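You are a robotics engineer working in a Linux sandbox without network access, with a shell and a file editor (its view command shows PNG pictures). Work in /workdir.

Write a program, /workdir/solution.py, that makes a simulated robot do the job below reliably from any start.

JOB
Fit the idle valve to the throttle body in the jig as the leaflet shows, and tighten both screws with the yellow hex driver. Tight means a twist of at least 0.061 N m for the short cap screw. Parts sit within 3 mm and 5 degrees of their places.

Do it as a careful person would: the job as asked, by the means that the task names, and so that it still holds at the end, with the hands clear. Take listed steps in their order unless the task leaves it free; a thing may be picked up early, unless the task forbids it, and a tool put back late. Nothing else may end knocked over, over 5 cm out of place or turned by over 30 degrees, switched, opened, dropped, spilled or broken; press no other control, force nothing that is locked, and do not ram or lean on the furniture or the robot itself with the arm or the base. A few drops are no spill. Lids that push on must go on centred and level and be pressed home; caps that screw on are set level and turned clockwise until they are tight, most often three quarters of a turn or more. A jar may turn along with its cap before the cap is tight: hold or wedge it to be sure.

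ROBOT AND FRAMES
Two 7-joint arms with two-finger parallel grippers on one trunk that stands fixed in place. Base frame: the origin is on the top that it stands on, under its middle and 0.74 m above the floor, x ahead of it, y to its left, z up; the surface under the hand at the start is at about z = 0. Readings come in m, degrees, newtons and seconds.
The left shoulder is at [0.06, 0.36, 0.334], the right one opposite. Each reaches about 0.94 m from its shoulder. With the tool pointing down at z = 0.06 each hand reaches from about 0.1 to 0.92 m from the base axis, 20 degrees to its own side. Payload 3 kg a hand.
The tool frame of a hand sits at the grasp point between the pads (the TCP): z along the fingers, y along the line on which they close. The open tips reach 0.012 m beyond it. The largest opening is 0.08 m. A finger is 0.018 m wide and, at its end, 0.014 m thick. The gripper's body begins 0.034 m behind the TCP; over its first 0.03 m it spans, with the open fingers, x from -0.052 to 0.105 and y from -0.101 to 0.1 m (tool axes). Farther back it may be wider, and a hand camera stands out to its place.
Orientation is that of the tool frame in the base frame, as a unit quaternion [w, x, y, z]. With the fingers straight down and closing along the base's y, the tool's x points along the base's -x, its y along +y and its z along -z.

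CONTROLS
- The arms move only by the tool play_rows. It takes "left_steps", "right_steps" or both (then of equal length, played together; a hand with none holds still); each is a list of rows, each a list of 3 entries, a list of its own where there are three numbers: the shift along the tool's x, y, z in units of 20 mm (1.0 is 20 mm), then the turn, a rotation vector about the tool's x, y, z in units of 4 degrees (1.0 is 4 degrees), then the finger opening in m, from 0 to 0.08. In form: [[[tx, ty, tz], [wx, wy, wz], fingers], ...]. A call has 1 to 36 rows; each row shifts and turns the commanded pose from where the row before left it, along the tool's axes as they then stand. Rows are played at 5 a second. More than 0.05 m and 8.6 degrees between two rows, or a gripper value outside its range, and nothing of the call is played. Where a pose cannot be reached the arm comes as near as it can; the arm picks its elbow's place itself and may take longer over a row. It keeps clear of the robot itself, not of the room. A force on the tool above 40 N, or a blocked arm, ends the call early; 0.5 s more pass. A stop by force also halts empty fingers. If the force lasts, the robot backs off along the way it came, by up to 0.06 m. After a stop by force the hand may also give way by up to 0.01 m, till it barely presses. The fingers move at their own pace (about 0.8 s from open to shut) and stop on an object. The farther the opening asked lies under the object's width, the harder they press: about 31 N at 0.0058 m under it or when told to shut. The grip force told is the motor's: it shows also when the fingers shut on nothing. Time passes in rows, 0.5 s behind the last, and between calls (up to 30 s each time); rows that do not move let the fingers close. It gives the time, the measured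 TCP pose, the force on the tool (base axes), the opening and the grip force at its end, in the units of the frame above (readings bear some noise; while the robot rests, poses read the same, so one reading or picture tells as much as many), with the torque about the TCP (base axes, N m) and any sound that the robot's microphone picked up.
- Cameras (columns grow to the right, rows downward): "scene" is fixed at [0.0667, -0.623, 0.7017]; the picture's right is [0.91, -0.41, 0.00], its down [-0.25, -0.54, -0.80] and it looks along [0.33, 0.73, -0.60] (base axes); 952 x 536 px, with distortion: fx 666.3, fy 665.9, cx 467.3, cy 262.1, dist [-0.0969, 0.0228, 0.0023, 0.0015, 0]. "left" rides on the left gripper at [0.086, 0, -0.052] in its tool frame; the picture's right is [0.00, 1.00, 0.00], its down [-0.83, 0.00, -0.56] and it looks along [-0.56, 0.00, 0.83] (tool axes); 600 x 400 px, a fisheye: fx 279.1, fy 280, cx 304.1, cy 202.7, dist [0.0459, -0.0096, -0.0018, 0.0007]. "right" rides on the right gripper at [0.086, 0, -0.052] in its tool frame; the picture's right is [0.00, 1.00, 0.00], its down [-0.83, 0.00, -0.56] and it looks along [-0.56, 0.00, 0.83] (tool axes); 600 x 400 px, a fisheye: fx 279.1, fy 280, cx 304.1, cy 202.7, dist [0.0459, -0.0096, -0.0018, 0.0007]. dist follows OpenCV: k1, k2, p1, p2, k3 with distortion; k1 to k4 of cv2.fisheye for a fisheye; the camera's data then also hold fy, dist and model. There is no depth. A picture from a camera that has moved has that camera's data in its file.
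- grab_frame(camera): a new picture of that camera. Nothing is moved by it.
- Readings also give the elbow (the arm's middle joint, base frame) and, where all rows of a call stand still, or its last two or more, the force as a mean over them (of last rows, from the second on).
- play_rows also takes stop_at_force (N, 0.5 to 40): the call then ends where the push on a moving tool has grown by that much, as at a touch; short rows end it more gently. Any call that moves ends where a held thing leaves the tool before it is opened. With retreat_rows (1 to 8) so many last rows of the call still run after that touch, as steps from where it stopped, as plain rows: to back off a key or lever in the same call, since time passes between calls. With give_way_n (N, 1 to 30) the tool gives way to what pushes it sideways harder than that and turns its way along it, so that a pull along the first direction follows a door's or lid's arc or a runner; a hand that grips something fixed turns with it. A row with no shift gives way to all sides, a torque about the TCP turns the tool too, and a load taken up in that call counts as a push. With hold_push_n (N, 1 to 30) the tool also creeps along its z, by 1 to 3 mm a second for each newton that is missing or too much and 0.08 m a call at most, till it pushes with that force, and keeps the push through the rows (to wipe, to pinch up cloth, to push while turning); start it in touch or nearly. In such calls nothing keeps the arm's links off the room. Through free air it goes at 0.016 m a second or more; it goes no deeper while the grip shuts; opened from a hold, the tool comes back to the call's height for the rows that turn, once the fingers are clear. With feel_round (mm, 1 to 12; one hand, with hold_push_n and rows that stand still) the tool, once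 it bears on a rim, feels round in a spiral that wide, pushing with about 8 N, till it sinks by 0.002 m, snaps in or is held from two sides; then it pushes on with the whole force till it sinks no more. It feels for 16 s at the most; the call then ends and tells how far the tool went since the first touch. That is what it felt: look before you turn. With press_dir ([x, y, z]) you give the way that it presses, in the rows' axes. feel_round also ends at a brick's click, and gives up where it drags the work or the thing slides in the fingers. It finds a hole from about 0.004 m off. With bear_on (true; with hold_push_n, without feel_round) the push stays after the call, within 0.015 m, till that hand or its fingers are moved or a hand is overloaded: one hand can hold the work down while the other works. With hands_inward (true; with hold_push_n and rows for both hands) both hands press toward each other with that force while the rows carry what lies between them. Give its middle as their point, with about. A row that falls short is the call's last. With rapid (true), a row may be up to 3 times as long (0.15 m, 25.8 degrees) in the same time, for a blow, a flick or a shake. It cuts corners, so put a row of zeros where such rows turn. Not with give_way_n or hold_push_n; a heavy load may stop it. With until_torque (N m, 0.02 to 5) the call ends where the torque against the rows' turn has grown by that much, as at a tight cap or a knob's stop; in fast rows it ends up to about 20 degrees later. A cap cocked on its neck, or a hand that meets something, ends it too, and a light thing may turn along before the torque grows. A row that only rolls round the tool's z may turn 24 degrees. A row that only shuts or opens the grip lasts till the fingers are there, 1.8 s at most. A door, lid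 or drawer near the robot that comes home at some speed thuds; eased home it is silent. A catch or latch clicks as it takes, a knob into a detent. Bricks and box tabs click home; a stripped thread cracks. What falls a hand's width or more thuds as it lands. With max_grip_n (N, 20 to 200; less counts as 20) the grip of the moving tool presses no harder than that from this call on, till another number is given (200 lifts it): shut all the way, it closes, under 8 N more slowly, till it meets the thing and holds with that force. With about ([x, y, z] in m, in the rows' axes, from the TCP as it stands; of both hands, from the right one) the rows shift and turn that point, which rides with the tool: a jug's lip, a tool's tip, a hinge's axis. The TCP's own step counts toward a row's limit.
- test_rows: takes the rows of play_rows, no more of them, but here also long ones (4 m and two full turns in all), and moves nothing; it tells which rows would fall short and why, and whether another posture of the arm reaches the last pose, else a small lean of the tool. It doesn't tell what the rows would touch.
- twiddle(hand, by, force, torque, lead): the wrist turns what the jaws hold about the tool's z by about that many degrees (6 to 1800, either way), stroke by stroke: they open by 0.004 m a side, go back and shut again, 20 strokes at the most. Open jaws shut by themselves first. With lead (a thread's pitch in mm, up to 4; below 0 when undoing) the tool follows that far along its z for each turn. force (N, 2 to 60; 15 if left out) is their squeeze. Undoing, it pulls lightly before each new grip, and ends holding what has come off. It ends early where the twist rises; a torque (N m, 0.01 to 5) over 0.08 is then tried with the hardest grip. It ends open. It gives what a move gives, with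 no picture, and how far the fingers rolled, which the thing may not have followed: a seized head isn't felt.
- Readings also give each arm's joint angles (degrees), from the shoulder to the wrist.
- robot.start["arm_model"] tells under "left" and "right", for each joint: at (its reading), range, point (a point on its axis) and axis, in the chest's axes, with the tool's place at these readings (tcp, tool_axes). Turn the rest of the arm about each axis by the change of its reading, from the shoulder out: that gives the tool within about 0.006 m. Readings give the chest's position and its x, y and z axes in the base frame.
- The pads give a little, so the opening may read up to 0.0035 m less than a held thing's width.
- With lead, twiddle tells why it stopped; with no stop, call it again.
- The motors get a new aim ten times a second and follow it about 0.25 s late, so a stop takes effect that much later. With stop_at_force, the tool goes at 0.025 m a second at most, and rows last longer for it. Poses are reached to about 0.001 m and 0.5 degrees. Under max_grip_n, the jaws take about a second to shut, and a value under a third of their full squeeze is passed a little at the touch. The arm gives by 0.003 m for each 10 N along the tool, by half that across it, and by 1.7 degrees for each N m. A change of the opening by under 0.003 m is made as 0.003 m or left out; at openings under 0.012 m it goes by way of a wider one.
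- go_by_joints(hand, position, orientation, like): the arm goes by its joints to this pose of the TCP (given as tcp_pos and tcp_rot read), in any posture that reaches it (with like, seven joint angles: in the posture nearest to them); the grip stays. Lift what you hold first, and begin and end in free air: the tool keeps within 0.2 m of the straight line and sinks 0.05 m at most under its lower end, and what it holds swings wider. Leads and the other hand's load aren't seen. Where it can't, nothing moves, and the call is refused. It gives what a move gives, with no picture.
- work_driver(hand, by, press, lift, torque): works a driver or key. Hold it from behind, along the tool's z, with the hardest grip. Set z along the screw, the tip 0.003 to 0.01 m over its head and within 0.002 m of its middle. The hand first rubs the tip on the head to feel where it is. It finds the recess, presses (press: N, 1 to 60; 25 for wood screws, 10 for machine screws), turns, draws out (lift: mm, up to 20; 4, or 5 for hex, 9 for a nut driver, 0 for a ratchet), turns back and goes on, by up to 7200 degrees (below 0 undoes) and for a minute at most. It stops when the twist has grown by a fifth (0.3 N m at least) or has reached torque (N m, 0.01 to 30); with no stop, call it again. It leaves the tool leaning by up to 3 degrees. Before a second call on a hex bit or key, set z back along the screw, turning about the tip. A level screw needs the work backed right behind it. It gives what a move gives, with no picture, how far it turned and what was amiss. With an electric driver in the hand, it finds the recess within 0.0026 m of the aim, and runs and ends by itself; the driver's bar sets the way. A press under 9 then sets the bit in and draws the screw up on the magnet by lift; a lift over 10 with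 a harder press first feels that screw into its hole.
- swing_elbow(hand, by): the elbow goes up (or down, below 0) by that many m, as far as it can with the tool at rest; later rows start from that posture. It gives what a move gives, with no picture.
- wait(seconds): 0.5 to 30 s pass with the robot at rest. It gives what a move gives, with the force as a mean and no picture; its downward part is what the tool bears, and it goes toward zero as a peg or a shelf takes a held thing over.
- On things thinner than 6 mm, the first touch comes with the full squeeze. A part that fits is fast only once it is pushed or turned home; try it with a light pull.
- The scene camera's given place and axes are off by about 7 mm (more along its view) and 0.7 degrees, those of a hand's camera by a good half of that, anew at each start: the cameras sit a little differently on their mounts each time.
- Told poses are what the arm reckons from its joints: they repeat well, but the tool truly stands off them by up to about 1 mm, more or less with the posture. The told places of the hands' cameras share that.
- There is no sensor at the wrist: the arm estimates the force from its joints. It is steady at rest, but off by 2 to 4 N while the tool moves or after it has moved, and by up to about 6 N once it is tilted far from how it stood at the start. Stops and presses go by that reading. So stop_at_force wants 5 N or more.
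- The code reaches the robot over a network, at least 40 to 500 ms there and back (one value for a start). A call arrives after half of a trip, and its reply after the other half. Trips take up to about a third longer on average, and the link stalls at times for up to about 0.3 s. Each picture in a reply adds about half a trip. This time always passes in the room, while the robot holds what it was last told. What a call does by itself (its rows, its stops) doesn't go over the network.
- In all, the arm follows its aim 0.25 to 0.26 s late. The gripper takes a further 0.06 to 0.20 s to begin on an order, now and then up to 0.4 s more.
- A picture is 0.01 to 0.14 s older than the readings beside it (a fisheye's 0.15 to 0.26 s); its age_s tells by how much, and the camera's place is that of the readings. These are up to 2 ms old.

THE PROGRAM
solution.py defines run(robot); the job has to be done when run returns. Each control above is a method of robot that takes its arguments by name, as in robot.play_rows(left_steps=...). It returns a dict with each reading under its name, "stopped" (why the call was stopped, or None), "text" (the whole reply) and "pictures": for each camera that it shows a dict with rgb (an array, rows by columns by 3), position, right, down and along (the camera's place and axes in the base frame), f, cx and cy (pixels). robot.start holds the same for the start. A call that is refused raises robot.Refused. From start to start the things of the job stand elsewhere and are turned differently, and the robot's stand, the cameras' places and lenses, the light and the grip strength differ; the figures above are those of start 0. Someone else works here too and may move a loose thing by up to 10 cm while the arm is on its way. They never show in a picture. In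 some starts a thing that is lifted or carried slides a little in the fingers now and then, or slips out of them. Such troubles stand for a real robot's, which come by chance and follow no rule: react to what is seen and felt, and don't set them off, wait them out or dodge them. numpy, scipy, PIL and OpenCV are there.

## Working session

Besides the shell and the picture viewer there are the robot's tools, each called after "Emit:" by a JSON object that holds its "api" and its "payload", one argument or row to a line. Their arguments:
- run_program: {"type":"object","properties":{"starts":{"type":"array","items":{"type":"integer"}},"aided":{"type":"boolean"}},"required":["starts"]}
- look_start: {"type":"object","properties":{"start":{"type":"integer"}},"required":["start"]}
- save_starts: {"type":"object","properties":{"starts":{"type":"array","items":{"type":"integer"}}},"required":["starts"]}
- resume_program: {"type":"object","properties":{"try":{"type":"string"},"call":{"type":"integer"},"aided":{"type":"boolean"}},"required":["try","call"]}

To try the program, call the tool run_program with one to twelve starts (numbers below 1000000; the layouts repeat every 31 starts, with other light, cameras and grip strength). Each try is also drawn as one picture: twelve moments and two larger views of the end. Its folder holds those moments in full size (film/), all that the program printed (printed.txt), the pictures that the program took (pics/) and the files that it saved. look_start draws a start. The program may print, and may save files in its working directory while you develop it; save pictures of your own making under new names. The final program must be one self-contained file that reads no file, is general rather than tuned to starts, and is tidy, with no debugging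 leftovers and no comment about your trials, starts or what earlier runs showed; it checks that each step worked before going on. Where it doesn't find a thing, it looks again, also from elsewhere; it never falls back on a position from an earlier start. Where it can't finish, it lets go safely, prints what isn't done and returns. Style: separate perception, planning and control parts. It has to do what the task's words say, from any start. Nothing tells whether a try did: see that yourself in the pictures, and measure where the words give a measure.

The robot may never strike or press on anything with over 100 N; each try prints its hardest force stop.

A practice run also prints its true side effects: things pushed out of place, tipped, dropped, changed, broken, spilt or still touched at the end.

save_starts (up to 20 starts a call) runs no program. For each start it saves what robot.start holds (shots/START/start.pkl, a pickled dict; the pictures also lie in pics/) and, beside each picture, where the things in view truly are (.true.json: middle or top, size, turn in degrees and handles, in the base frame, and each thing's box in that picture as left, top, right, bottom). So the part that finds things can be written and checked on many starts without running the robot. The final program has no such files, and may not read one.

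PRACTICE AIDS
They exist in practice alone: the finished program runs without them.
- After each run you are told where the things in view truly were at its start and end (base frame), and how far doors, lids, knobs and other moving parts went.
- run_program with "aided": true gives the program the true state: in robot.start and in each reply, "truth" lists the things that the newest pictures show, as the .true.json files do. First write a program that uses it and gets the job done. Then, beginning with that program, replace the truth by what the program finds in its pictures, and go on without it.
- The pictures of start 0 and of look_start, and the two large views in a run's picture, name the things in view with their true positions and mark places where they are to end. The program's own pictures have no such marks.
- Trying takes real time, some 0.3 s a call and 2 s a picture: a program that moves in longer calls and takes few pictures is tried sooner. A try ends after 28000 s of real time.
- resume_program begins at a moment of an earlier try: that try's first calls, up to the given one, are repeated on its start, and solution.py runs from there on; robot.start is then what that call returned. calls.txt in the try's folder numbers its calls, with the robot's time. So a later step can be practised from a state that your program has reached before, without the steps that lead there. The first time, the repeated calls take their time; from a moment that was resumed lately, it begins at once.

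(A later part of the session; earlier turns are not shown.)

```bash
cd /workdir && cat src/c_perception.py
```

```text
# ======================================================================================
# Perception
# ======================================================================================

def ramp(values, none, full):
    return np.clip((values - none) / (full - none), 0, 1)


def sample(image, pixels):
    flat = pixels.reshape(-1, pixels.shape[-2], 2).astype(np.float32)
    values = cv2.remap(image, flat, None, cv2.INTER_LINEAR, borderMode=cv2.BORDER_REPLICATE)
    return values.reshape(pixels.shape[:-1] + image.shape[2:])


def structure(image):
    """Each pixel's edge direction, as a doubled angle that is as long as the edge is strong, and that strength."""
    across, down = (cv2.Sobel(image, -1, *way, scale=1 / 8) for way in ((1, 0), (0, 1)))
    terms = np.dstack([(across ** 2 - down ** 2).sum(2), (2 * across * down).sum(2), (across ** 2 + down ** 2).sum(2)])
    terms = cv2.GaussianBlur(terms, (0, 0), 0.7)
    return terms[..., :2], terms[..., 2:]


def white_balance(rgb):
    """The gains that take a camera's colour cast out, from a picture that shows mostly the blue table."""
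    pixels = cv2.GaussianBlur(np.asarray(rgb, np.float32), (0, 0), 1.5)[40:330, 100:500].reshape(-1, 3)
    blueness = (pixels[:, 2] - pixels[:, 0]) / (pixels[:, 2] + pixels[:, 0] + 20)
    table = np.median(pixels[blueness >= 0.6 * np.percentile(blueness, 90)], 0) + 1
    return np.clip(TABLE_TINT * table[1] / table, 0.8, 1.25).astype(np.float32)


class View:
    """A hand camera's picture, with its fisheye lens, its pose and what of the robot stands in its way."""

    def __init__(self, picture, side, mount, gains, screens):
        axes = Rotation.from_matrix(np.column_stack([picture[name] for name in ("right", "down", "along")]))
        self.side, self.screens = side, list(screens)
        self.pose = frame(axes.as_matrix(), picture["position"]) @ mount
        self.focal, self.centre = np.array([picture["f"], picture["fy"]]), np.array([picture["cx"], picture["cy"]])
        self.bend = np.r_[picture["dist"][::-1], 1]
        self.image = cv2.GaussianBlur(np.minimum(np.asarray(picture["rgb"], np.float32) * gains, 255), (0, 0), 0.6)

    @property
    def eye(self):
        return self.pose[:3, 3]

    def scale(self, point):
        """The size of a pixel at that point."""
        return np.linalg.norm(point - self.eye) / self.focal[0]

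    def project(self, points):
        local = (points - self.eye) @ self.pose[:3, :3]
        aside = np.hypot(local[..., :1], local[..., 1:2]) + 1e-12
        slant = np.arctan2(aside, local[..., 2:])
        stretch = slant * np.polyval(self.bend, np.minimum(slant, 1.4) ** 2) / aside
        return self.centre + self.focal * local[..., :2] * stretch

    def ground(self, pixels, height=0.0):
        """Where the rays through these pixels come down to a height."""
        flat = (pixels - self.centre) / self.focal
        slant = bent = np.linalg.norm(flat, axis=-1, keepdims=True) + 1e-12
        for _ in range(6):
            slant = bent / np.polyval(self.bend, slant ** 2)
        rays = np.concatenate([np.sin(slant) * flat / bent, np.cos(slant)], -1) @ self.pose[:3, :3].T
        return self.eye + rays * (height - self.eye[2]) / np.minimum(rays[..., 2:], -0.02)

    def frames(self, pixels):
        """Whether pixels lie in the useful part of the picture; the palm fills its lowest rows."""
        rows = pixels[..., 1]
        return (rows > 4) & (rows < 0.88 * len(self.image)) & (np.linalg.norm(pixels - self.centre, axis=-1) < 280)

    def sees(self, points, screens):
        seen = self.frames(self.project(points))
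        for screen in self.screens + list(screens):
            seen[seen] = ~screen.hides(points[seen], self.eye)
        return seen

    def outline(self, thing, screens):
        """The points of a thing's outline that are in sight, in its frame, with their pixels and normals."""
        points, tangents = thing.outline(self.eye)
        seen = self.sees(apply(thing.pose, points), screens)
        points, tangents = points[seen], tangents[seen]
        pixels = self.project(apply(thing.pose, points))
        along = self.project(apply(thing.pose, points + 0.1 * MM * tangents)) - pixels
        return points, pixels, unit(along[:, ::-1] * [-1, 1] + 1e-12)

    def edges(self, thing, screens, span):
        """For the points of its outline: the picture's best edge within span pixels, and how clear it is."""
        points, pixels, normals = self.outline(thing, screens)
        if not len(points):
            return points, normals, np.zeros(0), np.zeros(0)
        steps = np.arange(-span - 1, span + 1.01, 0.5)
        profiles = sample(self.image, pixels[:, None] + steps[:, None] * normals[:, None])
        slopes = np.linalg.norm(profiles[:, 3:] - profiles[:, :-3], axis=2)
        steps = (steps[3:] + steps[:-3]) / 2
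        peaks = (slopes[:, 1:-1] >= slopes[:, :-2]) & (slopes[:, 1:-1] > slopes[:, 2:])
        clarity = peaks * slopes[:, 1:-1] / (slopes[:, 1:-1] + 25)
        best = (clarity * np.exp(-0.5 * (steps[1:-1] / span) ** 2)).argmax(1)
        rows = np.arange(len(best))
        before, peak, after = (slopes[rows, best + k] for k in range(3))
        offsets = steps[best + 1] + np.clip(0.25 * (after - before) / (2 * peak - before - after + 1e-6), -0.25, 0.25)
        return points, normals, (pixels * normals).sum(1) + offsets, clarity[rows, best] ** 2

    def blueness(self):
        red, _, blue = cv2.split(cv2.GaussianBlur(self.image, (0, 0), 0.6))
        return (blue - red) / (blue + red + 20)

    def table_light(self):
        table = self.blueness > 0.15
        return np.median(self.image.mean(2)[table]) if table.any() else self.image.mean()

    def tones(self):
        """For colours of the models, how well each pixel has them."""
        red, green, blue = cv2.split(self.image)
        brass = ramp((red + green - 2 * blue) / (red + green + 2 * blue + 40), 0.05, 0.16)
        black = ramp(self.image.mean(2) / self.table_light, 0.7, 0.45) * ramp(self.blueness, 0.28, 0.18) * (1 - brass)
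        return {"brass": brass, "black": black}

    def mark_steel(self, fixtures):
        """Add the tone of steel that lies about.

        Steel mirrors the room, so it shows only as something small that differs from its background,
        is not bright, and is not one of the fixtures' own edges, holes or bolts.
        """
        window = 1 + 2 * int(np.clip(12 * MM / self.scale(self.ground(self.centre)), 7, 24))
        around = cv2.medianBlur(self.image.round().astype(np.uint8), window).astype(np.float32)
        differs = np.abs(self.image - around).mean(2) / (around.mean(2) + 15)
        differs *= ramp(self.image.mean(2) / np.maximum(around.mean(2), self.table_light), 1.4, 1.1)
        steel = ramp(cv2.morphologyEx(differs, cv2.MORPH_CLOSE, np.ones((3, 3))), 0.06, 0.2) * (1 - self.tones["brass"])
        known = np.zeros(self.image.shape[:2], np.uint8)
        for thing in fixtures:
            points, pixels, normals = self.outline(thing, [other for other in fixtures if other is not thing])
            lengths = 0.6 * thing.grain * self.focal[0] / np.linalg.norm(apply(thing.pose, points) - self.eye, axis=1)
            along = normals[:, ::-1] * [-1, 1] * lengths[:, None]
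            cv2.polylines(known, np.stack([pixels - along, pixels + along], 1).round().astype(np.int32), False, 1, 3)
            corners = [solid.corners[4:] for solid in thing.solids if solid.colour == "metal" and len(solid.polygon) == 4]
            bolts = [solid.corners.mean(0) for solid in thing.solids if len(solid.polygon) == 8]
            for spot in apply(thing.pose, np.vstack([np.zeros((0, 3)), *corners, *bolts])):
                cv2.circle(known, self.project(spot).round().astype(int), int(5 * MM / self.scale(spot)), 1, -1)
        self.tones["steel"] = steel * (1 - cv2.morphologyEx(known, cv2.MORPH_CLOSE, np.ones((5, 5))))

    def ridges(self):
        """Each pixel's edge direction, as a doubled angle, with a length from 0 (no edge) to 1."""
        directions, power = structure(self.image)
        return directions / (power + 3 * np.median(power) + 3)

    def subtract(self, backdrop):
        """Leave out the edges that an earlier view from the same place shows too."""
        news = structure(self.image - backdrop.image)[1] / (structure(self.image)[1] + 1e-3)
        self.ridges = self.ridges * news.clip(0, 1)


class Slack:
    """Leave for things or views to move, all by one twist in their own frames, by about so many mm and degrees."""

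    def __init__(self, movers, millimetres, degrees):
        self.movers = movers
        self.spread = np.r_[np.ones(3) * millimetres * MM, np.ones(3) * np.radians(degrees)] + 1e-7
        self.total = np.zeros(6)


def adjust(views, things, screens, slacks, spans):
    """Move what has slack till the things' outlines lie on the edges in the pictures."""
    spreads = np.concatenate([slack.spread for slack in slacks])
    for span in spans:
        matches = [(view, thing, *view.edges(thing, [other for other in things + screens if other is not thing], span))
                   for view in views for thing in things]
        for _ in range(3):
            stiffness, pull = np.eye(len(spreads)), -np.concatenate([slack.total for slack in slacks]) / spreads
            for view, thing, points, normals, edges, weights in matches:
                points = apply(thing.pose, points)
                across = (view.project(points + np.vstack([0 * X, X, Y, Z])[:, None] * 1e-5) * normals).sum(2)
                misses, gradients = edges - across[0], (across[1:] - across[0]).T / 1e-5
                jacobian = np.zeros((len(points), len(slacks), 6))
                for (k, slack), (mover, sign) in itertools.product(enumerate(slacks), ((thing, 1), (view, -1))):
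                    if mover in slack.movers:
                        axes, levers = sign * mover.pose[:3, :3], points - mover.pose[:3, 3]
                        jacobian[:, k] = np.hstack([gradients @ axes, np.cross(levers, gradients) @ axes])
                jacobian = jacobian.reshape(len(points), len(spreads)) * spreads
                weighted = jacobian.T * 3 * weights / (1 + (misses / (0.3 * span)) ** 2)
                stiffness += weighted @ jacobian
                pull += weighted @ misses
            for slack, step in zip(slacks, (np.linalg.solve(stiffness, pull) * spreads).reshape(-1, 6)):
                slack.total += step
                for mover in slack.movers:
                    mover.pose = mover.pose @ twist(step)


def wobbles(views, millimetres=0.4):
    """Each view's pose is a little off, by the posture of its arm."""
    return [Slack([view], millimetres, 0.08) for view in views]


def match_footprint(views, things, yaws):
    """The pose at which the footprint of things best fits what covers the blue table, and how well."""
    cell = 4 * MM
    xs, ys = np.arange(-0.1, 1.0, cell), np.arange(-0.9, 0.8, cell)
    spots = grid(xs, ys, [3 * MM]).reshape(len(xs), len(ys), 3)
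    covered = np.full(spots.shape[:2], np.nan, np.float32)
    for view in views:
        seen = view.sees(spots.reshape(-1, 3), []).reshape(covered.shape)
        cover = 2 * ramp(sample(view.blueness, view.project(spots)), 0.2, 0.08) - 1
        covered = np.fmin(covered, np.where(seen, cover, np.nan))
    covered = np.nan_to_num(covered).astype(np.float32)
    half = int(max(np.linalg.norm(thing.corners[:, :2], axis=1).max() for thing in things) / cell) + 5
    steps = np.arange(-half, half + 1) * cell
    stencil = grid(steps, steps, [1.5 * MM])
    best = (-1, None)
    for yaw in yaws:
        distances = np.min([thing.at(turn(Z, yaw)).distance(stencil, 0.02) for thing in things], 0)
        inside, rim = (distances < 0) & (distances > -0.03), (distances > 0) & (distances < 0.02)
        weights = (inside / inside.sum() - rim / rim.sum()).reshape(len(steps), -1).astype(np.float32) / 2
        scores = cv2.filter2D(covered, -1, weights, borderType=cv2.BORDER_CONSTANT)
        scores[(spots[..., 0] < 0.15) | (spots[..., 0] > 0.7) | (np.abs(spots[..., 1]) > 0.5)] = -1
        if scores.max() > best[0]:
            best = (scores.max(), shift(spots.reshape(-1, 3)[scores.argmax()] * [1, 1, 0]) @ turn(Z, yaw))
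    return best


def calibrate(views, fixtures, screens, spans):
    """Fit the fixtures and the two cameras' mounts together. Gives the change of each mount."""
    mounts = {side: Slack([view for view in views if view.side == side], (5, 5, 8), 0.5) for side in SIDES}
    slacks = [Slack(fixtures, (10, 10, 0.3), (0, 0, 3)), *mounts.values()]
    adjust(views, fixtures, screens, slacks, spans)
    adjust(views, fixtures, screens, slacks + wobbles(views), (2.5, 2, 1.5))
    return {side: twist(slack.total) for side, slack in mounts.items()}


def edge_match(view, pixels, normals):
    """Up to 1, how well the picture's edges run through these pixels, across their normals."""
    doubled = np.column_stack([normals[:, 0] ** 2 - normals[:, 1] ** 2, 2 * normals.prod(1)])
    return (sample(view.ridges, pixels) * doubled).sum(-1).mean(-1)


def agreement(views, thing, screens):
    """How well a thing's outline lies on the edges of the pictures that show enough of it."""
    outlines = [(view, *view.outline(thing, screens)[1:]) for view in views]
    return np.mean([edge_match(*outline) for outline in outlines if len(outline[1]) > 30] or [0])


def likeness(thing, views, screens, shifts=np.zeros((1, 3))):
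    """From 0 to 1, how much the pictures look like the thing, in its edges and colours, after each shift."""
    edges, tones, weights = [], [], []
    for view in views:
        points, pixels, normals = view.outline(thing, screens)
        patches, colours = thing.patches(view.eye)
        patches = apply(thing.pose, patches)
        telling = np.isin(colours, list(view.tones))
        seen = view.sees(patches, screens) & telling
        if len(points) < 12 or (telling.any() and not seen.any()):
            continue
        moves = (view.project(thing.middle + shifts) - view.project(thing.middle))[:, None]
        edges.append(edge_match(view, pixels + moves, normals))
        shares = {colour: sample(view.tones[colour], view.project(patches[seen & (colours == colour)]) + moves).mean(1)
                  for colour in set(colours[seen])}
        counts = [np.sqrt((seen & (colours == colour)).sum()) for colour in shares]
        tones.append(np.average(list(shares.values()), 0, counts) if shares else np.ones(len(shifts)))
        weights.append(len(points) * (seen.sum() / telling.sum() if shares else 1) / view.scale(thing.middle))
    if not weights:
        return np.zeros(len(shifts))
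    return np.average(edges, 0, weights).clip(0) * np.average(tones, 0, weights)


def best_match(guesses, views, screens, shifts, doubts=(0, 0)):
    """The guesses, each after its best shift, the likeliest first. Doubts discount guesses and shifts."""
    scores = np.array([likeness(guess, views, screens, shifts) for guess in guesses])
    scores *= np.exp(-np.add.outer(*np.atleast_1d(*doubts)))
    return [guesses[k].at(shift(shifts[scores[k].argmax()]) @ guesses[k].pose) for k in np.argsort(-scores.max(1))]


def floor_under(points, fixtures):
    """The height of the table, or of the flat top of a fixture, under each point."""
    heights = np.zeros(len(points))
    for thing in fixtures:
        local = apply(inverse(thing.pose), points)
        for solid in thing.solids:
            if solid.colour in ("metal", "base") and len(solid.polygon) == 4:
                over = ((local > solid.bounds[0]) & (local < solid.bounds[1]))[:, :2].all(1)
                heights[over] = np.maximum(heights[over], thing.pose[2, 3] + solid.high)
    return heights


def laid(model, spot, lean, yaw):
    """A part that rests on a spot, with its middle over it."""
    turned = model.at(turn(Z, yaw) @ turn(X, lean))
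    return model.at(shift(spot - turned.middle * [1, 1, 0] - turned.corners[:, 2].min() * Z) @ turned.pose)


def dropped(part, fixtures):
    """A lying part, with its middle over the same spot, tipped so that it sinks lowest onto table and fixtures."""
    axes = (X, Y) if part.name == "plate" else [unit(np.cross(Z, part.pose[:3, 2]))]
    tips = np.array([turn(axis, tip) for axis in axes for tip in range(-48, 49, 3)])
    points = apply(tips, part.shell(np.ptp(part.bounds, axis=0).max() / 12) - part.middle)
    floors = floor_under((points + part.middle).reshape(-1, 3), fixtures).reshape(points.shape[:2])
    heights = (floors - points[..., 2]).max(1)
    return part.at(shift(np.r_[part.middle[:2], heights.min()]) @ tips[heights.argmin()] @ shift(-part.middle) @ part.pose)


def suspects(model, views, fixtures, screens, middle, reach):
    """Spots within reach of middle where a part's telltale colour shows in the pictures, the best first."""
    size = model.bounds[1] - model.bounds[0]
    cell = max(MM, max(reach) / 300)
    xs, ys = (np.arange(centre - half, centre + half, cell) for centre, half in zip(middle, reach))
    spots = grid(xs, ys, [0])
    spots[:, 2] = floor_under(spots, fixtures)
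    above = spots + size.min() * 0.6 * Z
    total, weight = np.zeros(len(spots)), np.zeros(len(spots))
    for view in views:
        sharpness = view.sees(above, screens) / ((above - view.eye) ** 2).sum(1)
        tone = sample(view.tones[TELLTALE[model.name]], view.project(above).reshape(len(xs), len(ys), 2))
        total, weight = total + sharpness * tone.ravel(), weight + sharpness
    for thing in fixtures:
        total[thing.hides(spots, thing.middle + 20 * Z)] = 0
    total[(MAST.distance(spots, 0.02) < 3 * MM) | (spots[:, 0] < NEAR_EDGE)] = 0
    chart = cv2.GaussianBlur((total / (weight + 1e-6)).reshape(len(xs), len(ys)), (0, 0), 0.35 * size[1] / cell)
    window = np.ones((2 * int(0.4 * min(size.max(), 0.04) / cell) + 1,) * 2, np.uint8)
    peaks = np.flatnonzero((chart == cv2.dilate(chart, window)) & (chart > 0.1))
    peaks = peaks[np.argsort(-chart.flat[peaks])]
    return spots[peaks], chart.flat[peaks]


def settle(thing, views, screens):
    """Fit a resting part's pose to the pictures."""
    upward = np.abs(thing.pose[2, :3]) > 0.6
    slack = Slack([thing], np.where(upward, 0.6, 3), np.where(upward, 8, 1 if abs(thing.pose[2, 2]) > 0.999 else 4))
    views = [copy.copy(view) for view in views]
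    adjust(views, [thing], screens, [slack, *wobbles(views, 0.25)], (4, 3, 2, 1.5))


def merit(thing, views, screens):
    """The likeness of a resting part. Seams and shadows lose by running on beyond its ends."""
    if abs(min(other.distance(thing.shell(3 * MM), 0.01).min() for other in [TABLE, *screens])) > 2.5 * MM:
        return 0.0
    core = apply(thing.pose, np.outer(np.linspace(0.15, 0.85, 5) * thing.bounds[1][2], Z))
    if any(other.hides(core[2:3], core[2] + Z)[0] or other.distance(core, 1).min() < 0.3 * MM for other in screens):
        return 0.0
    along = thing.pose[:3, 2] * [1, 1, 0] * thing.bounds[1][2]
    scores = likeness(thing, views, screens, np.array([0 * along, along, -along]))
    shown = max(view.sees(thing.shell(3 * MM) + MM * Z, screens).mean() for view in views)
    return (scores[0] - (scores[1:].max() if abs(thing.pose[2, 2]) < 0.5 else 0)) * ramp(shown, 0.2, 0.6)


def examine(model, spot, views, fixtures, screens, askew=False):
    """How well a part that rests near a spot explains the pictures at best, and that part.

    Askew, it does not rest flat but has one end up on a fixture.
    """
    size = model.bounds[1] - model.bounds[0]
    probe = spot + size.min() * Z + np.array([X, -X, Y, -Y]) * size.min() / 2
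    views = sorted(views, key=lambda view: view.scale(spot) / (view.sees(probe, screens).mean() + 0.01))[:3]
    reach = 0.3 * size.max() + 2 * MM
    steps = np.arange(-reach, reach, max(1.5 * views[0].scale(spot), reach / 10))
    turns = [(lean, yaw) for lean in RESTS[model.name]
             for yaw in (range(0, 180, 8) if model is PLATE else range(0, 360, 12) if lean % 180 else [0])]
    if askew:
        flats = [laid(model, spot + step, lean, yaw) for step in grid(*[np.linspace(-reach, reach, 5)] * 2, [0])
                 for lean, yaw in turns if lean % 180 or model is PLATE]
        guesses = [guess for guess, flat in zip([dropped(flat, fixtures) for flat in flats], flats)
                   if angle(guess.pose[:3, 2], flat.pose[:3, 2]) > 5]
        guesses = best_match(guesses, views, screens, grid(*[steps[np.abs(steps) < 0.35 * reach]] * 2, [0]))[:4] if guesses else []
        guesses = [dropped(guess, fixtures) for guess in guesses]
    else:
        floors = floor_under(spot + grid(*[np.linspace(-0.4, 0.4, 15)] * 2, [0]) * size[0], fixtures)
        guesses = [laid(model, np.r_[spot[:2], height], *way) for height in {spot[2], floors.max()} for way in turns]
        guesses = best_match(guesses, views, screens, grid(steps, steps, [0]))[:4]
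    for thing in guesses:
        settle(thing, views, screens)
    return max(((merit(thing, views, screens), thing) for thing in guesses), key=lambda guess: guess[0], default=(0, None))


def identify(model, middle, views, fixtures, screens):
    """How well a part near a place explains close views at best, and that part."""
    spots = suspects(model, views, fixtures, screens, middle[:2], (0.03, 0.03))[0][:3]
    spots = [*spots, np.r_[middle[:2], floor_under(middle[None], fixtures)]]
    found = [(*examine(model, spot, views, fixtures, screens), spot) for spot in spots]
    score, part, spot = max(found, key=lambda entry: entry[0])
    if score < 0.75 and min(thing.distance(spot[None], 1)[0] for thing in fixtures) < 0.7 * np.ptp(model.bounds, axis=0).max():
        other_score, other = examine(model, spot, views, fixtures, screens, askew=True)
        if 0.9 * other_score > score and sum(agreement([view], other, screens) > 0.25 for view in views) > 1:
            return other_score, other
        tipped = dropped(part, fixtures) if abs(part.pose[2, 2]) < 0.5 else part
        if angle(tipped.pose[:3, 2], part.pose[:3, 2]) > 4 and merit(tipped, views, screens) > 0.7 * score:
            return score, tipped
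    return score, part


def hole_seen(slide, views, screens):
    """Above 0 where the pictures show the slide's hole at its upper end, below 0 at its lower, else 0."""
    length, votes = SLIDE.bounds[1][2], []
    rings = np.array([np.column_stack([circle(radius, corners=12), np.zeros(12)]) for radius in (0.8, 1.6, 2.4, 6)])
    for view, (height, way) in itertools.product(views, ((length, 1), (0, -1))):
        points = apply(slide.pose, rings + height * Z)
        facing = unit(view.eye - points[0, 0]) @ slide.pose[:3, 2] * way
        if facing > 0.5 and view.scale(points[0, 0]) < 0.9 * MM and view.sees(np.vstack(points), screens).mean() > 0.8:
            light = sample(view.image, view.project(points)).mean(2)
            votes.append(way * np.clip(0.62 - np.percentile(light[:3], 20) / np.median(light[3]), -0.3, 0.3))
    return np.mean(votes) if votes else 0.0


def slide_in_bore(slide, views):
    """Whether the pictures show brass, with a hole in it, where the slide's top belongs."""
    ring = apply(slide.pose, np.column_stack([circle(5.8, corners=24), np.full(24, SLIDE.bounds[1][2])]))
    brass = max(sample(view.tones["brass"], view.project(ring)).mean() for view in views)
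    return brass > 0.3 and hole_seen(slide, views, []) > 0


def register(views, fixtures, fitted, screens, loose=()):
    """Bring close views into line with the fixtures, and loose slacks with the views. A fitted plate may turn."""
    slacks = [Slack([part], 0, (0, 0, 2)) for part in fitted if part.name == "plate"] + list(loose)
    things = fixtures + fitted + [slack.movers[0] for slack in loose]
    adjust(views, things, screens, slacks + wobbles(views, 0.4 if loose else 0.8), (3, 2, 1.5) if loose else (5, 3, 2))


def find_held(held, tool, views, fixtures, fitted, screens, doubt):
    """Where a held part truly is, and its likeness.

    It is taken to have slid or swung between the pads only where that fits better by the factor doubt.
    """
    register(views, fixtures, fitted, screens + [held])
    things, pivot = fixtures + fitted + screens, tool @ shift(8 * MM * Z)
    guesses = [held.at(held.pose)]
    if len(views) > 1:
        lever = np.linalg.norm(held.corners - pivot[:3, 3], axis=1).max()
        swings, slides = np.arange(-8, 9), grid(np.arange(-7, 8), (-1, 0, 1), np.arange(-6, 12)) * MM
        swung = [held.at(pivot @ turn(Y, np.degrees(swing * 1.5 * MM / lever)) @ inverse(pivot) @ held.pose) for swing in swings]
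        doubts = np.abs(swings) / 20, np.linalg.norm(slides, axis=1) / 0.04
        guesses += best_match(swung, views, things, slides @ tool[:3, :3].T, doubts)[:3]
    scores = []
    for guess in guesses:
        own = [copy.copy(view) for view in views]
        register(own, fixtures, fitted, screens, [Slack([guess], 1, (0.5, 1, 1))])
        shown = sum(len(view.outline(guess, things)[0]) for view in own)
        scores.append((likeness(guess, own, things)[0], np.sqrt(shown), np.exp(-apart(guess.pose, held.pose) / 0.03)))
    best = np.argmax(np.prod(scores, 1) * ([doubt] + [score > 0.25 for score, *_ in scores[1:]]))
    return guesses[best], scores[best][0]


def find_seated(part, rise, views, fixtures, fitted, screens):
    """Where a part truly is that should be in its seat or stuck up to rise above it, and its likeness."""
    register(views, fixtures, fitted, screens + [part])
    shifts = grid(np.arange(-2, 3) * MM, np.arange(-2, 3) * MM, np.arange(-MM, rise, MM))
    part = best_match([part], views, fixtures + fitted + screens, shifts, (0, np.linalg.norm(shifts, axis=1) / 0.1))[0]
    register(views, fixtures, fitted, screens, [Slack([part], 1.5, (1.5, 1.5, 4))])
    return part, likeness(part, views, fixtures + fitted + screens)[0]
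```

```bash
cd /workdir && cat src/d_planning.py | head -300
```

```text
# ======================================================================================
# Planning: postures, collision checks and routes
# ======================================================================================

ROOM = 0.03             # clearances beyond this count alike
TRAVEL_MARGIN = 0.015
LIMIT_MARGINS = np.radians([7, 7, 7, 3, 7, 7, 7])
LIFT = 0.11             # how far above a part the hand begins to come straight down
KNEE = 0.04             # the last stretch of that way, which may slant
CARRY_HEIGHT = 0.165    # of a part's lower end, where it begins to come straight down
LEANING = 2.0           # the cost of a level hand against one that points down
RELEASE = 0.008         # by how much the fingers open to let go
SHOVE = 0.0055          # how far the hand moves at a time to push a part toward the middle between its fingers


class Chain:
    """The kinematics and the bulk of one arm. Postures are joint angles in radians."""

    EASY = np.radians([0, 10, 0, 120, 0, 65, -45])
    REST = np.radians([15, -55, -55, 135, -45, 95, -45])    # hand and shoulder are turned away from the other arm
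    STRAIN = np.array([0.3, 0.6, 0.8, 0.2, 0.35, 0.4, 0.15])

    def __init__(self, model, chest):
        self.reference = np.radians(model["at"])
        self.low, self.high = np.radians(model["range"]).T + [LIMIT_MARGINS, -LIMIT_MARGINS]
        self.points = apply(chest, np.array(model["point"]))
        self.axes = unit(np.array(model["axis"]) @ chest[:3, :3].T)
        self.tool = chest @ frame(np.array(model["tool_axes"]).T, model["tcp"])
        self.generators = np.zeros((7, 4, 4))
        self.generators[:, :3, :3] = np.cross(np.eye(3), self.axes[:, None])
        self.generators[:, :3, 3] = np.cross(self.points, self.axes)
        self.limbs = self._limbs()
        self.shoulder = shoulder = self.points[1]
        self.pedestal = Thing("pedestal", [limb(shoulder * [1, 1, 0], shoulder - 0.015 * Z, 0.11)])
        self.failures = np.zeros((0, 7))    # postures that have led to nothing

    def _limbs(self):
        """Stretches of the arm: the joint that each rides on, its two ends and its radius."""
        shoulder, upper, elbow, wrist, flange = self.points[[1, 2, 3, 5, 6]]
        back = self.axes[4] * np.sign(self.axes[4] @ (elbow - wrist))
        knuckle = flange + self.axes[6] * (self.axes[6] @ (wrist - flange))
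        return [(0, shoulder - 0.1 * self.axes[1], shoulder + 0.1 * self.axes[1], 0.062),
                (2, (shoulder + upper) / 2, upper, 0.07),
                (2, elbow - 0.05 * self.axes[3], elbow + 0.05 * self.axes[3], 0.07),
                (4, wrist + 0.384 * back, wrist + 0.2 * back, 0.065),
                (4, wrist + 0.2 * back, wrist + 0.08 * back, 0.08),
                (4, wrist - 0.07 * self.axes[5], wrist + 0.07 * self.axes[5], 0.06),
                (5, wrist, knuckle + 0.03 * unit(knuckle - flange), 0.06),
                (5, knuckle, (knuckle + flange) / 2, 0.052)]

    def links(self, postures):
        """For each joint, how the link behind it has moved from the reference posture."""
        moved, links = np.eye(4), []
        for generator, change in zip(self.generators, (np.atleast_2d(postures) - self.reference).T):
            change = change[:, None, None]
            moved = moved @ (np.eye(4) + np.sin(change) * generator + (1 - np.cos(change)) * (generator @ generator))
            links.append(moved)
        return links

    def tools(self, postures):
        return self.links(postures)[-1] @ self.tool

    def spheres(self, postures):
        """Centres (postures by spheres by 3) and radii of spheres that cover the arm."""
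        links, shares = self.links(postures), np.linspace(0, 1, 4)[:, None]
        centres = [apply(links[joint], start + shares * (end - start)) for joint, start, end, _ in self.limbs]
        return np.concatenate(centres, 1), np.repeat([radius for *_, radius in self.limbs], len(shares))

    def body(self, posture):
        links = self.links(posture)
        return Thing("arm", [limb(*apply(links[joint][0], np.array([start, end])), radius)
                             for joint, start, end, radius in self.limbs])

    def solve(self, goals, seeds, rounds=40):
        """Postures near the seeds that reach the goals, and which of them do."""
        postures = seeds.copy()
        for step in range(rounds):
            links = self.links(postures)
            tools = links[-1] @ self.tool
            spin = np.cross(tools[:, :3, :3], goals[:, :3, :3], axis=1).sum(2) / 2
            size = np.linalg.norm(spin, axis=1, keepdims=True) + 1e-12
            cosine = ((tools[:, :3, :3] * goals[:, :3, :3]).sum((1, 2))[:, None] - 1) / 2
            error = np.hstack([goals[:, :3, 3] - tools[:, :3, 3], 0.3 * spin / size * np.arctan2(size, cosine)])
            axes = np.stack([link[:, :3, :3] @ axis for link, axis in zip(links, self.axes)], 1)
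            points = np.concatenate([apply(link, point[None]) for link, point in zip(links, self.points)], 1)
            jacobian = np.concatenate([np.cross(axes, tools[:, None, :3, 3] - points), 0.3 * axes], 2)
            ease = np.clip(np.minimum(postures - self.low, self.high - postures) / 0.3, 0.05, 1)[:, :, None]
            pull = (0.15 if step < rounds - 10 else 0) * (seeds - postures)[:, :, None]
            forward = jacobian.transpose(0, 2, 1)
            effort = np.linalg.solve(forward @ (ease * jacobian) + 3e-4 * np.eye(6), error[:, :, None] - forward @ pull)
            change = (pull + ease * jacobian @ effort)[:, :, 0]
            change /= np.maximum(1, np.abs(change).max(1, keepdims=True) / 0.35)
            postures = np.clip(postures + change, self.low, self.high)
        return postures, (np.linalg.norm(error, axis=1) < MM) & (postures[:, 3] > np.radians(35))

    def seeds(self, goal):
        """Postures to start from, with the elbow and the hand turned in different ways."""
        outward = apply(goal, -0.2 * Z) - self.points[0]
        seeds = []
        for swing, roll in itertools.product((-90, -45, 0, 45, 90), (-105, 0, 105)):
            seed = self.EASY + np.radians([0, 0, swing, 0, 0, 0, roll])
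            seed[0] = self.axes[0, 2] * np.arctan2(outward[1], outward[0]) - 0.8 * seed[2]
            seeds.append(seed)
        return seeds

    def strain(self, postures):
        spare = np.minimum(postures - self.low, self.high - postures)
        distrust = 3 * np.exp(-((postures[:, None] - self.failures) ** 2).sum(2) / 0.5).sum(1)
        return ((postures - self.EASY) ** 2 @ self.STRAIN) + np.exp(-spare / 0.12).sum(-1) + distrust

    def distrust(self, posture):
        self.failures = np.vstack([self.failures, posture])


@dataclass
class Hand:
    """What the planner has to know of an arm: its posture, its opening and what it holds."""
    side: str
    posture: np.ndarray
    opening: float
    load: Thing = None      # placed in the tool's frame


@dataclass
class Choice:
    """The option that was chosen: an arm's poses, and its posture at the first of them."""
    side: str
    index: int
    poses: list
    posture: np.ndarray
    cost: float


def looking(eye, target, roll, rise=10, aside=0):
    """The tool's pose at which its camera, at eye, sees target so many degrees above and beside the picture's middle."""
    return aligned(target - eye, eye, Y) @ turn(Z, roll) @ turn(Y, aside) @ turn(X, -rise) @ inverse(CAMERA)


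@dataclass
class Seat:
    """Where a part is to go."""
    pose: np.ndarray            # the part's, when it is home
    mouth: float                # the height at which its lower end comes to the way in
    brim: float = -1.0          # the pads keep above this height; the part drops the rest of the way
    spins: range = range(0, 360, 15)
    entry: Thing = None         # a loose part with a hole that it has to go through first
    guided: bool = True         # it goes into or over something, and is not merely laid down
    cost: float = 0.0

    def release(self, grip):
        """The part's pose at which a hand that has it in this grip lets go."""
        pads = apply(self.pose @ inverse(grip), PAD)[:, 2].min()
        return raised(self.pose, max(0, self.brim + 1.2 * MM - pads))

    def axis(self, height):
        """The point at which a part's lower end has to be at that height."""
        point = self.pose[:3, 3]
        if self.entry and height > self.mouth - 2 * MM:
            holes = apply(self.entry.pose, np.array([X, -X]) * POST_Y * MM)
            point = holes[np.linalg.norm(holes - point, axis=1).argmin()]
        return np.r_[point[:2], height]

    def holds(self, part):
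        return apart(part.pose, self.pose) < 2.2 * MM and angle(part.pose[:3, 2], Z) < 8

    def home(self, part):
        """A part that this seat holds, turned as it was seen. The seat's own place is known better."""
        return part.at(aligned(Z, self.pose[:3, 3], part.pose[:3, 0]))


@dataclass
class Transfer:
    """How one arm takes a part to a seat."""
    grip: np.ndarray        # the part's pose in the tool's frame
    opening: float
    widths: tuple           # the least and the most that the opening may read once the part is held
    pick: Choice
    seats: list
    cost: float
    way: tuple = (0, 0, 1)  # along which the hand draws back from the part
    aside: float = 0.0      # how far off the middle between the fingers the part lies


def backed(poses, ways, distance):
    """Poses drawn back by a distance: the first stretch along their ways, the rest straight up."""
    poses = np.array(poses)
    poses[..., :3, 3] += np.multiply(ways, np.minimum(distance, KNEE)) + Z * np.maximum(distance - KNEE, 0)
    return poses


def shoved(poses, asides):
    """Poses shifted level, so that a finger pushes a part that lies aside toward the middle."""
    poses = np.array(poses)
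    ways = unit(poses[..., :3, 1] * [1, 1, 0])
    poses[..., :3, 3] -= ways * np.expand_dims(np.clip(asides, -SHOVE, SHOVE), -1)
    return poses


def eyes_round(target, distance, slant, bearings=()):
    """Places for a camera round a target, and how ill each fits the wish. Slant counts from the vertical."""
    eyes, costs = [], []
    for scale, tilt, way in itertools.product((1, 1.2, 1.5, 2), (-24, -12, 0, 12), range(0, 360, 20)):
        eyes.append(target + scale * distance * apply(turn(heading(way + 90), slant + tilt), Z))
        astray = min((angle(heading(way), heading(bearing)) for bearing in bearings), default=0)
        costs.append(5 * np.log(scale) + (tilt / 20) ** 2 + (astray / 35) ** 2)
    return np.array(eyes), np.array(costs)


def stances(part, neck):
    """The part's pose spun in each way that lets the pads close level. Poses in one list share their grips."""
    if abs(part.pose[2, 2]) > 0.9 or len(neck.spins) == 2:
        return [[part.pose @ turn(Z, spin) for spin in neck.spins]]
    level = np.degrees(np.arctan2(part.pose[2, 1], part.pose[2, 0]))
    return [[part.pose @ turn(Z, level + spin)] for spin in (0, 180)]


def best_grip(pose, neck, lean, floor):
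    """A part's pose in the tool's frame with the most of its neck between the pads, and what that grip lacks."""
    axes = turn(Y, 180 + lean)[:3, :3]
    axis, up = axes[:, 2], axes @ pose[2, :3]
    origins = (grid(np.arange(-16, 16.1, 0.5), [0], np.arange(-6, 22, 0.5)) - np.mean(neck.span) * axis) * MM
    line = origins[:, None] + np.linspace(*neck.span, 21)[:, None] * axis * MM
    depths = np.minimum(line - PAD.min(0), PAD.max(0) - line)[..., ::2].min(2) / MM
    length = np.ptp(neck.span)
    contact = ramp(depths, 0, 2.2).mean(1) * length / min(length, 11)
    pads = PAD - origins[:, None]
    bare = (pads @ axis).min(1) / MM
    lack = (4 * (1 - contact.clip(0, 1)) + 0.3 * (1 - ramp(depths, 0, 9).mean(1)) + 0.8 * ramp(bare, *neck.bare[::-1])
            + 10 * np.abs(line[..., 0].mean(1)))
    lack[(contact < 0.45) | (bare < neck.bare[0]) | ((pads @ up).min(1) + pose[2, 3] < floor + 0.6 * MM)
         | (origins[:, 2] + neck.top * MM * axis[2] < -30.6 * MM)] = np.inf
    return frame(axes, origins[lack.argmin()]), lack.min()


def pinches(part, floor, settings):
    """Tool poses that take a part between the pads at any angle, with their ways back, openings and what each lacks.

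    A setting is spin, lean and roll of the hand and the slant of its way (degrees), its shift across
    and along the pads, and its rise above the deepest grip (mm).
    """
    poses = np.tile(np.eye(4), (len(settings), 1, 1))
    poses[:, :3, :3] = Rotation.from_euler("ZYX", settings[:, :3] + [0, 180, 0], degrees=True).as_matrix()
    ways = Rotation.from_euler("ZY", settings[:, [0, 3]], degrees=True).apply(Z)
    axes, core = poses[:, :3, :3], apply(part.pose, 0.62 * part.bounds[1][2] * Z)
    inner = np.column_stack([settings[:, 4:6] * MM, np.zeros(len(settings))])
    extents = (part.shell(np.ptp(part.bounds, axis=0).max() / 8) - core) @ axes[:, :, 1].T
    openings = (2 * np.abs(extents + inner[:, 1]).max(0) + 4 * MM).clip(0.013)
    sag = 9 * MM * np.abs(axes[:, 2, 0]) + (openings / 2 + 14 * MM) * np.abs(axes[:, 2, 1]) - 12 * MM * axes[:, 2, 2]
    inner[:, 2] = (core[2] - floor - 0.6 * MM - sag - (inner * axes[:, 2]).sum(1)) / axes[:, 2, 2]
    inner[:, 2] = inner[:, 2].clip(0) + np.abs(settings[:, 6]) * MM
    poses[:, :3, 3] = core - (axes @ inner[:, :, None])[:, :, 0]
    bite = np.minimum(inner - PAD.min(0), PAD.max(0) - inner)[:, ::2].min(1) / MM
    askew = np.abs(axes[:, :, 1] @ part.pose[:3, 2])
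    lack = (3 * np.exp(0.8 - bite.clip(-3)) + (settings[:, 1] / 60) ** 2 + (settings[:, 3] / 90) ** 2 + np.abs(settings[:, 5]) / 30
            + np.sin(2 * np.arccos(askew.clip(0, 1))) + np.ptp(extents, axis=0) / 0.025)
    return poses, ways, openings, lack + 1000 * (openings - WIDE_OPEN).clip(0) + (np.abs(settings[:, 3]) - 75).clip(0)


def spare_seats(part, shoulder, bench, things, tool=None, spins=range(1)):
    """Places on the open table at which an arm can lay a part down the way up that it is, the best first.

    Where the tool that holds it reaches lower than the part, the part drops the rest of the way.
    """
    spots = grid(np.arange(0.2, 0.62, 0.015), bench[1, 3] + np.arange(-0.46, 0.47, 0.015), [0])
    stretch = np.linalg.norm((spots - shoulder)[:, :2], axis=1)
    merits = -0.6 * np.linalg.norm(spots - part.middle, axis=1) - 2 * ramp(np.abs(stretch - 0.48), 0.15, 0.3)
    for height, wanted in ((0.008, 0.02), (0.008, 0.05), (0.08, 0.135)):      # for the part, the fingers and the palm
        room = np.min([thing.distance(spots + height * Z, wanted) for thing in things if thing is not TABLE], 0)
        merits += 1.5 * np.minimum(room / wanted, 1)
    bodies = [part] if tool is None else [part, PALM.at(tool), fingers(0.05).at(tool)]
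    centred = shift(-np.r_[part.middle[:2], min(body.corners[:, 2].min() for body in bodies) - 0.7 * MM]) @ part.pose
    seats = []
    for rank in range(4):
        spot = spots[merits.argmax()]
        merits[np.linalg.norm(spots - spot, axis=1) < 0.1] = -np.inf
        seats += [Seat(shift(spot) @ turn(Z, yaw) @ centred, 0.03, 0.0, spins, guided=False, cost=1.5 * rank)
                  for yaw in range(0, 360, 30)]
    return seats


class Planner:
    def __init__(self, start):
        chest = frame(np.array(start["chest axes"]).T, start["chest position"])
        self.chains = {side: Chain(start["arm_model"][side], chest) for side in SIDES}
        self.random = np.random.default_rng(0)

    def bulk(self, hand):
        """An arm as things in the room."""
        chain = self.chains[hand.side]
        tool = chain.tools(hand.posture)[0]
        things = [chain.body(hand.posture), PALM.at(tool), fingers(round(hand.opening, 3)).at(tool)]
        return things + ([hand.load.at(tool @ hand.load.pose)] if hand.load else [])

    @staticmethod
    def _gap(points, radii, things):
        """For each row of points, the least room between the spheres round them and the things."""
        flat, radii = points.reshape(-1, 3), np.broadcast_to(radii, points.shape[:2])
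        reach = ROOM + radii.max()
        low, high = np.array([(column.min() - reach, column.max() + reach) for column in flat.T]).T
        gaps = np.min([thing.distance(flat, reach) for thing in things if thing.nears(low, high)] or [np.full(len(flat), reach)], 0)
```

```bash
cd /workdir && cat src/d_planning.py | tail -n +301
```

```text
        return np.minimum((gaps.reshape(radii.shape) - radii).min(1), ROOM)

    def hand_room(self, poses, openings, things, load=None, fine=True):
        """The clearance of a hand at each pose. The palm counts as 2 mm larger than it is."""
        parts = [fingers(0).shell((4 if fine else 12) * MM), PALM.shell((9 if fine else 22) * MM),
                 load.shell(8 * MM) if load else np.zeros((0, 3))]
        points, kinds = np.vstack(parts), np.repeat(range(3), [len(part) for part in parts])
        spread = np.outer((kinds == 0) * np.sign(points[:, 1]) / 2, Y)
        poses, openings = np.asarray(poses), np.broadcast_to(openings, len(poses))[:, None, None]
        return np.concatenate([self._gap(apply(poses[k:k + 100], points + openings[k:k + 100] * spread),
                                         (kinds == 1) * 2 * MM, things) for k in range(0, len(poses), 100)])

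    def arm_room(self, side, postures, things):
        """The clearance of an arm. Only the other arm gets near its shoulder, and only its forearm near its pedestal."""
        chain = self.chains[side]
        centres, radii = chain.spheres(postures)
        checks = ((slice(4), 0, [thing for thing in things if thing.name in ("arm", "palm")]),
                  (slice(4, None), 0, [thing for thing in things if thing is not chain.pedestal]),
                  (slice(16, None), 0.025, [chain.pedestal]))
        return np.min([self._gap(centres[:, some], radii[some] - slack, near) for some, slack, near in checks], 0)

    def postures(self, hand, stages, things):
        """For each list of poses, the best posture at the first one from which the arm gets to all.

        Gives the postures and their costs, which are infinite where there is none.
        """
        chain, stages = self.chains[hand.side], np.asarray(stages)
        seeds = np.array([chain.seeds(poses[0]) + [hand.posture] for poses in stages])
        goals = np.repeat(stages, seeds.shape[1], axis=0)
        first, good = chain.solve(goals[:, 0], seeds.reshape(-1, 7))
        costs = 0.3 * np.abs(first - hand.posture).max(1)
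        postures = first.copy()
        for stage in range(stages.shape[1]):
            alive = np.flatnonzero(good)
            if not len(alive):
                break
            if stage:
                postures[alive], good[alive] = chain.solve(goals[alive, stage], postures[alive], rounds=14)
            room = self.arm_room(hand.side, postures[alive], things)
            good[alive] &= room > 0
            costs[alive] += (chain.strain(postures[alive]) + 1 - room / ROOM) / stages.shape[1]
        costs = np.where(good, costs, np.inf).reshape(len(stages), -1)
        return first.reshape(seeds.shape)[np.arange(len(stages)), costs.argmin(1)], costs.min(1)

    def choose(self, hand, stages, costs, things, most=480):
        """Of several lists of poses with their costs, the best that the arm can follow, or None."""
        order = [k for k in np.argsort(costs) if np.isfinite(costs[k])][:most]
        best = None
        for first in range(0, len(order), 40):
            batch = order[first:first + 40]
            if best and best.cost < costs[batch[0]] + 1:
                break
            postures, strains = self.postures(hand, [stages[k] for k in batch], things)
            totals = costs[batch] + strains
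            k = totals.argmin()
            if totals[k] < (best.cost if best else np.inf):
                best = Choice(hand.side, batch[k], list(stages[batch[k]]), postures[k], totals[k])
        return best

    def viewpoint(self, hand, points, eyes, costs, things, screens):
        """Where to hold the hand so that its camera, at one of the eyes, sees points past the screens."""
        hidden = np.array([np.any([screen.hides(points, eye) for screen in screens], 0).mean() for eye in eyes])
        cramped = np.min([thing.distance(eyes, ROOM) for thing in things], 0) < ROOM
        costs = np.where(cramped | (hidden > 0.7), np.inf, costs + 12 * hidden)
        order, best = np.argsort(costs)[:np.isfinite(costs).sum()], None
        aims = [(roll + 10 * k, *aim) for k, aim in enumerate(((10, 0), (26, 0), (12, 28), (12, -28)))
                for roll in range(0, 360, 40)]
        for first in range(0, len(order), 20):
            batch = order[first:first + 20]
            if best and best.cost < costs[batch[0]] + 2:
                break
            poses = np.array([looking(eyes[k], points.mean(0), *aim) for k in batch for aim in aims])
            room = self.hand_room(poses, hand.opening, things, hand.load, fine=False)
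            totals = np.add.outer(costs[batch], [(abs(aside) + rise - 10) / 60 for _, rise, aside in aims]).ravel()
            totals = np.where(room > TRAVEL_MARGIN, totals + 1 - room / ROOM + 0.6 * (1 + poses[:, 2, 2]), np.inf)
            choices = [best, self.choose(hand, poses[:, None], totals, things, most=120)]
            best = min(filter(None, choices), key=lambda choice: choice.cost, default=None)
        return best

    def sweep(self, hand, poses):
        """The room that an empty arm takes up while it goes through poses."""
        things, postures = [], hand.posture[None]
        for pose in poses:
            postures, _ = self.chains[hand.side].solve(pose[None], postures, rounds=14)
            things += [self.chains[hand.side].body(postures[0]), PALM.at(pose), fingers(round(hand.opening, 3)).at(pose)]
        return things

    def descent(self, hand, ends, heights, things, openings, costs=0.0, ways=Z):
        """Of several poses for a hand to come down to, each from its height, the best, or None."""
        ends, ways = np.asarray(ends), np.broadcast_to(ways, (len(ends), 3))
        heights, openings = np.broadcast_to(heights, len(ends))[:, None], np.broadcast_to(openings, len(ends))
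        costs = costs + LEANING * (1 + ends[:, 2, 2])
        for rise, least, ample in ((0, 0.2, 0.3), (2, 0.7, 2.5), (6, 1, 6), (14, 1, 12), (26, 1.5, 20), (42, 1.5, 20), (70, 2, 20)):
            alive = np.flatnonzero(np.isfinite(costs))
            if len(alive):
                room = self.hand_room(backed(ends, ways, heights.clip(None, rise * MM))[alive], openings[alive], things) / MM
                costs[alive] += np.where(room > least, 0.7 * ramp(room, ample, least) ** 2, np.inf)
        return self.choose(hand, np.stack([backed(ends, ways, heights), ends], 1), costs, things)

    def placing(self, hand, grip, width, seats, things):
        """The best seat for a part in this grip, spun as the part will be, and the way down to it; or None."""
        seats = [replace(seat, pose=seat.pose @ turn(Z, spin)) for seat in seats for spin in seat.spins]
        releases = np.array([seat.release(grip) for seat in seats])
        heights = np.minimum([seat.mouth + 0.06 for seat in seats], CARRY_HEIGHT) - releases[:, 2, 3]
        choice = self.descent(hand, releases @ inverse(grip), heights, things, width + RELEASE,
                              np.array([seat.cost for seat in seats]))
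        return choice and (seats[choice.index], choice)

    def transfer(self, hand, part, necks, floors, seats, things):
        """The best way for an arm to take a part by a neck to one of the seats, or None."""
        options, best = [], None
        for neck, floor in itertools.product(necks, floors):
            for poses, lean in itertools.product(stances(part, neck), neck.leans):
                grip, lack = best_grip(poses[0], neck, lean, floor)
                placed = [seat.pose @ turn(Z, spin) for seat in seats[:2] for spin in seat.spins]
                downs = [-(np.array(ends) @ inverse(grip))[:, 2, 2].min() for ends in (poses, placed)]
                if np.isfinite(lack) and downs[0] > 0.45 and downs[1] > 0:
                    options.append((lack + LEANING * (2 - sum(downs)), lack, neck, grip, poses))
        for least, lack, neck, grip, poses in sorted(options, key=lambda option: option[0]):
            if best and best.cost < least + 2:
                break
            width = neck.width * MM
            openings = np.repeat([width + 12 * MM, width + 5.5 * MM], len(poses))
            pick = self.descent(hand, np.array(poses * 2) @ inverse(grip), LIFT, things + [part], openings,
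                                np.repeat([0, 1.2], len(poses)))
            placing = pick and self.placing(hand, grip, width, seats, things)
            cost = lack + pick.cost + placing[1].cost if placing else np.inf
            if cost < (best.cost if best else np.inf):
                best = Transfer(grip, openings[pick.index], (width - neck.slack * MM, width + 1.5 * MM), pick, seats, cost)
        return best

    def rough_picks(self, part, floor, things):
        """Pinches that get at a part in a tight corner: for each way of holding the hand, the best that trying finds."""
        field, shell = Field(things, part.middle), part.shell(np.ptp(part.bounds, axis=0).max() / 8)

        def rate(settings, fine):
            poses, ways, openings, costs = pinches(part, floor, settings)
            poses = raised(poses, 3 * MM)
            rooms = [self.hand_room(poses, openings, [field], fine=fine),
                     self.hand_room(poses, openings / 3, [field], fine=False),
                     self.hand_room(shoved(poses, settings[:, 5] * MM), openings, [field], fine=False)]
            for distance in (0.012, 0.035, 0.065):
                moved = backed(poses, ways, distance)
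                rooms += [self.hand_room(moved, openings, [field], fine=False),
                          self._gap(shell + (moved - poses)[:, None, :3, 3], -4 * MM, [field])]
            return costs + (np.maximum(3.3 - np.array(rooms) / MM, 0) ** 1.5).sum(0)

        kinds = np.pad(grid(np.arange(0, 360, 20), np.arange(-56, 57, 16), [0]), ((0, 0), (0, 4)))
        leeway, rows = np.array([10, 8, 14, 70, 10, 30, 5]), np.arange(len(kinds))
        tries = kinds + self.random.uniform(-leeway, leeway, (100, *kinds.shape))
        tries = tries[np.argsort(pinches(part, floor, tries.reshape(-1, 7))[3].reshape(100, -1), 0)[:16], rows]
        for step in np.geomspace(1, 0.1, 18):
            costs = rate(tries.reshape(-1, 7), False).reshape(len(tries), -1)
            best = tries[costs.argmin(0), rows]
            changes = self.random.normal(0, step, (4, *kinds.shape)) * [7, 6, 4, 18, 3, 6, 2]
            tries = best + changes * (self.random.random(changes.shape) < 0.5)
            tries = np.concatenate([[best], tries.clip(kinds - leeway, kinds + leeway)])
        return *pinches(part, floor, best)[:3], rate(best, True)

    def rescue(self, hand, part, picks, bench, things):
        """The best way for an arm to take a part to the open table by one of the rough picks, or None."""
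        poses, ways, openings, costs = picks
        pick = self.descent(hand, poses, LIFT, things + [part], openings, np.where(costs < 16, costs, np.inf), ways)
        if not pick:
            return None
        grip = inverse(poses[pick.index]) @ part.pose
        seats = spare_seats(part, self.chains[hand.side].shoulder, bench, things, poses[pick.index])
        aside = part.at(grip).middle[1]
        return Transfer(shift(-aside * Y) @ grip, openings[pick.index], (2.5 * MM, WIDE_OPEN), pick,
                        seats, pick.cost, ways[pick.index], aside)

    def _exits(self, chain, posture):
        """Postures with the hand drawn up or back, and with the elbow swung."""
        tool = chain.tools(posture)[0]
        goals = [raised(tool @ shift(-back * Z), up) for up, back in ((0.05, 0), (0.14, 0), (0, 0.07), (0.07, 0.07))]
        postures, good = chain.solve(np.array(goals), np.tile(posture, (len(goals), 1)), rounds=20)
        return postures[good]

    def route(self, hand, goal, things, detour=False):
        """Postures that lead to the goal with straight, free joint moves between them, or None."""
        chain, start = self.chains[hand.side], hand.posture

        def room(postures):
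            return np.minimum(self.hand_room(chain.tools(postures), hand.opening, things, hand.load, fine=False),
                              self.arm_room(hand.side, postures, things) + TRAVEL_MARGIN / 2)

        ends = np.array([start, goal])
        room_at_ends = room(ends) - 2 * MM

        def free(one, other):
            path = np.linspace(one, other, 2 + int(np.abs(other - one).max() / np.radians(1.5)))
            wanted = (room_at_ends + 0.03 * np.abs(path[:, None] - ends).max(2)).min(1).clip(None, TRAVEL_MARGIN)
            return all((room(path[part]) >= wanted[part]).all() for part in (slice(None, None, 6), slice(None)))

        if not detour and free(start, goal):
            return [goal]
        trees = [[[end]] + [[end, node] for node in self._exits(chain, end) if free(end, node)] for end in ends]
        links = [] if detour else list(itertools.product(*trees))[1:]
        for one, other in sorted(links, key=lambda pair: len(pair[0]) + len(pair[1])):
            if free(one[-1], other[-1]):
                return (one + other[::-1])[1:]
        for attempt in range(800):
            grown, other = trees[attempt % 2], trees[1 - attempt % 2]
            centre = start + self.random.random() * (goal - start) if attempt % 6 < 4 else grown[-1][-1]
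            sample = centre + self.random.normal(0, 0.25 + attempt / 800, 7)
            branch = min(grown, key=lambda path: np.linalg.norm(path[-1] - sample))
            step = sample - branch[-1]
            node = np.clip(branch[-1] + step * min(1, 0.8 / np.abs(step).max()), chain.low, chain.high)
            if not free(branch[-1], node):
                continue
            grown.append(branch + [node])
            twig = min(other, key=lambda path: np.linalg.norm(path[-1] - node))
            if free(node, twig[-1]):
                path = grown[-1] + twig[::-1]
                path = path[::-1] if attempt % 2 else path
                return path[1:] if detour else self._shortened(path, free)[1:]
        return None

    @staticmethod
    def _shortened(path, free):
        kept, place = [path[0]], 0
        while place < len(path) - 1:
            place = next(k for k in range(len(path) - 1, place, -1) if k == place + 1 or free(path[place], path[k]))
            kept.append(path[place])
        return kept

    def hops(self, side, start, route):
        """A route cut into joint moves in which the tool keeps close to a straight line."""
        chain, hops = self.chains[side], []
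        for one, other in zip([start] + route, route):
            for count in range(1, 9):
                path = np.linspace(one, other, 2 * count + 1)
                places = chain.tools(path)[:, :3, 3]
                if np.linalg.norm(places[1::2] - (places[:-1:2] + places[2::2]) / 2, axis=1).max() < 0.04:
                    break
            hops += list(path[2::2])
        return hops
```

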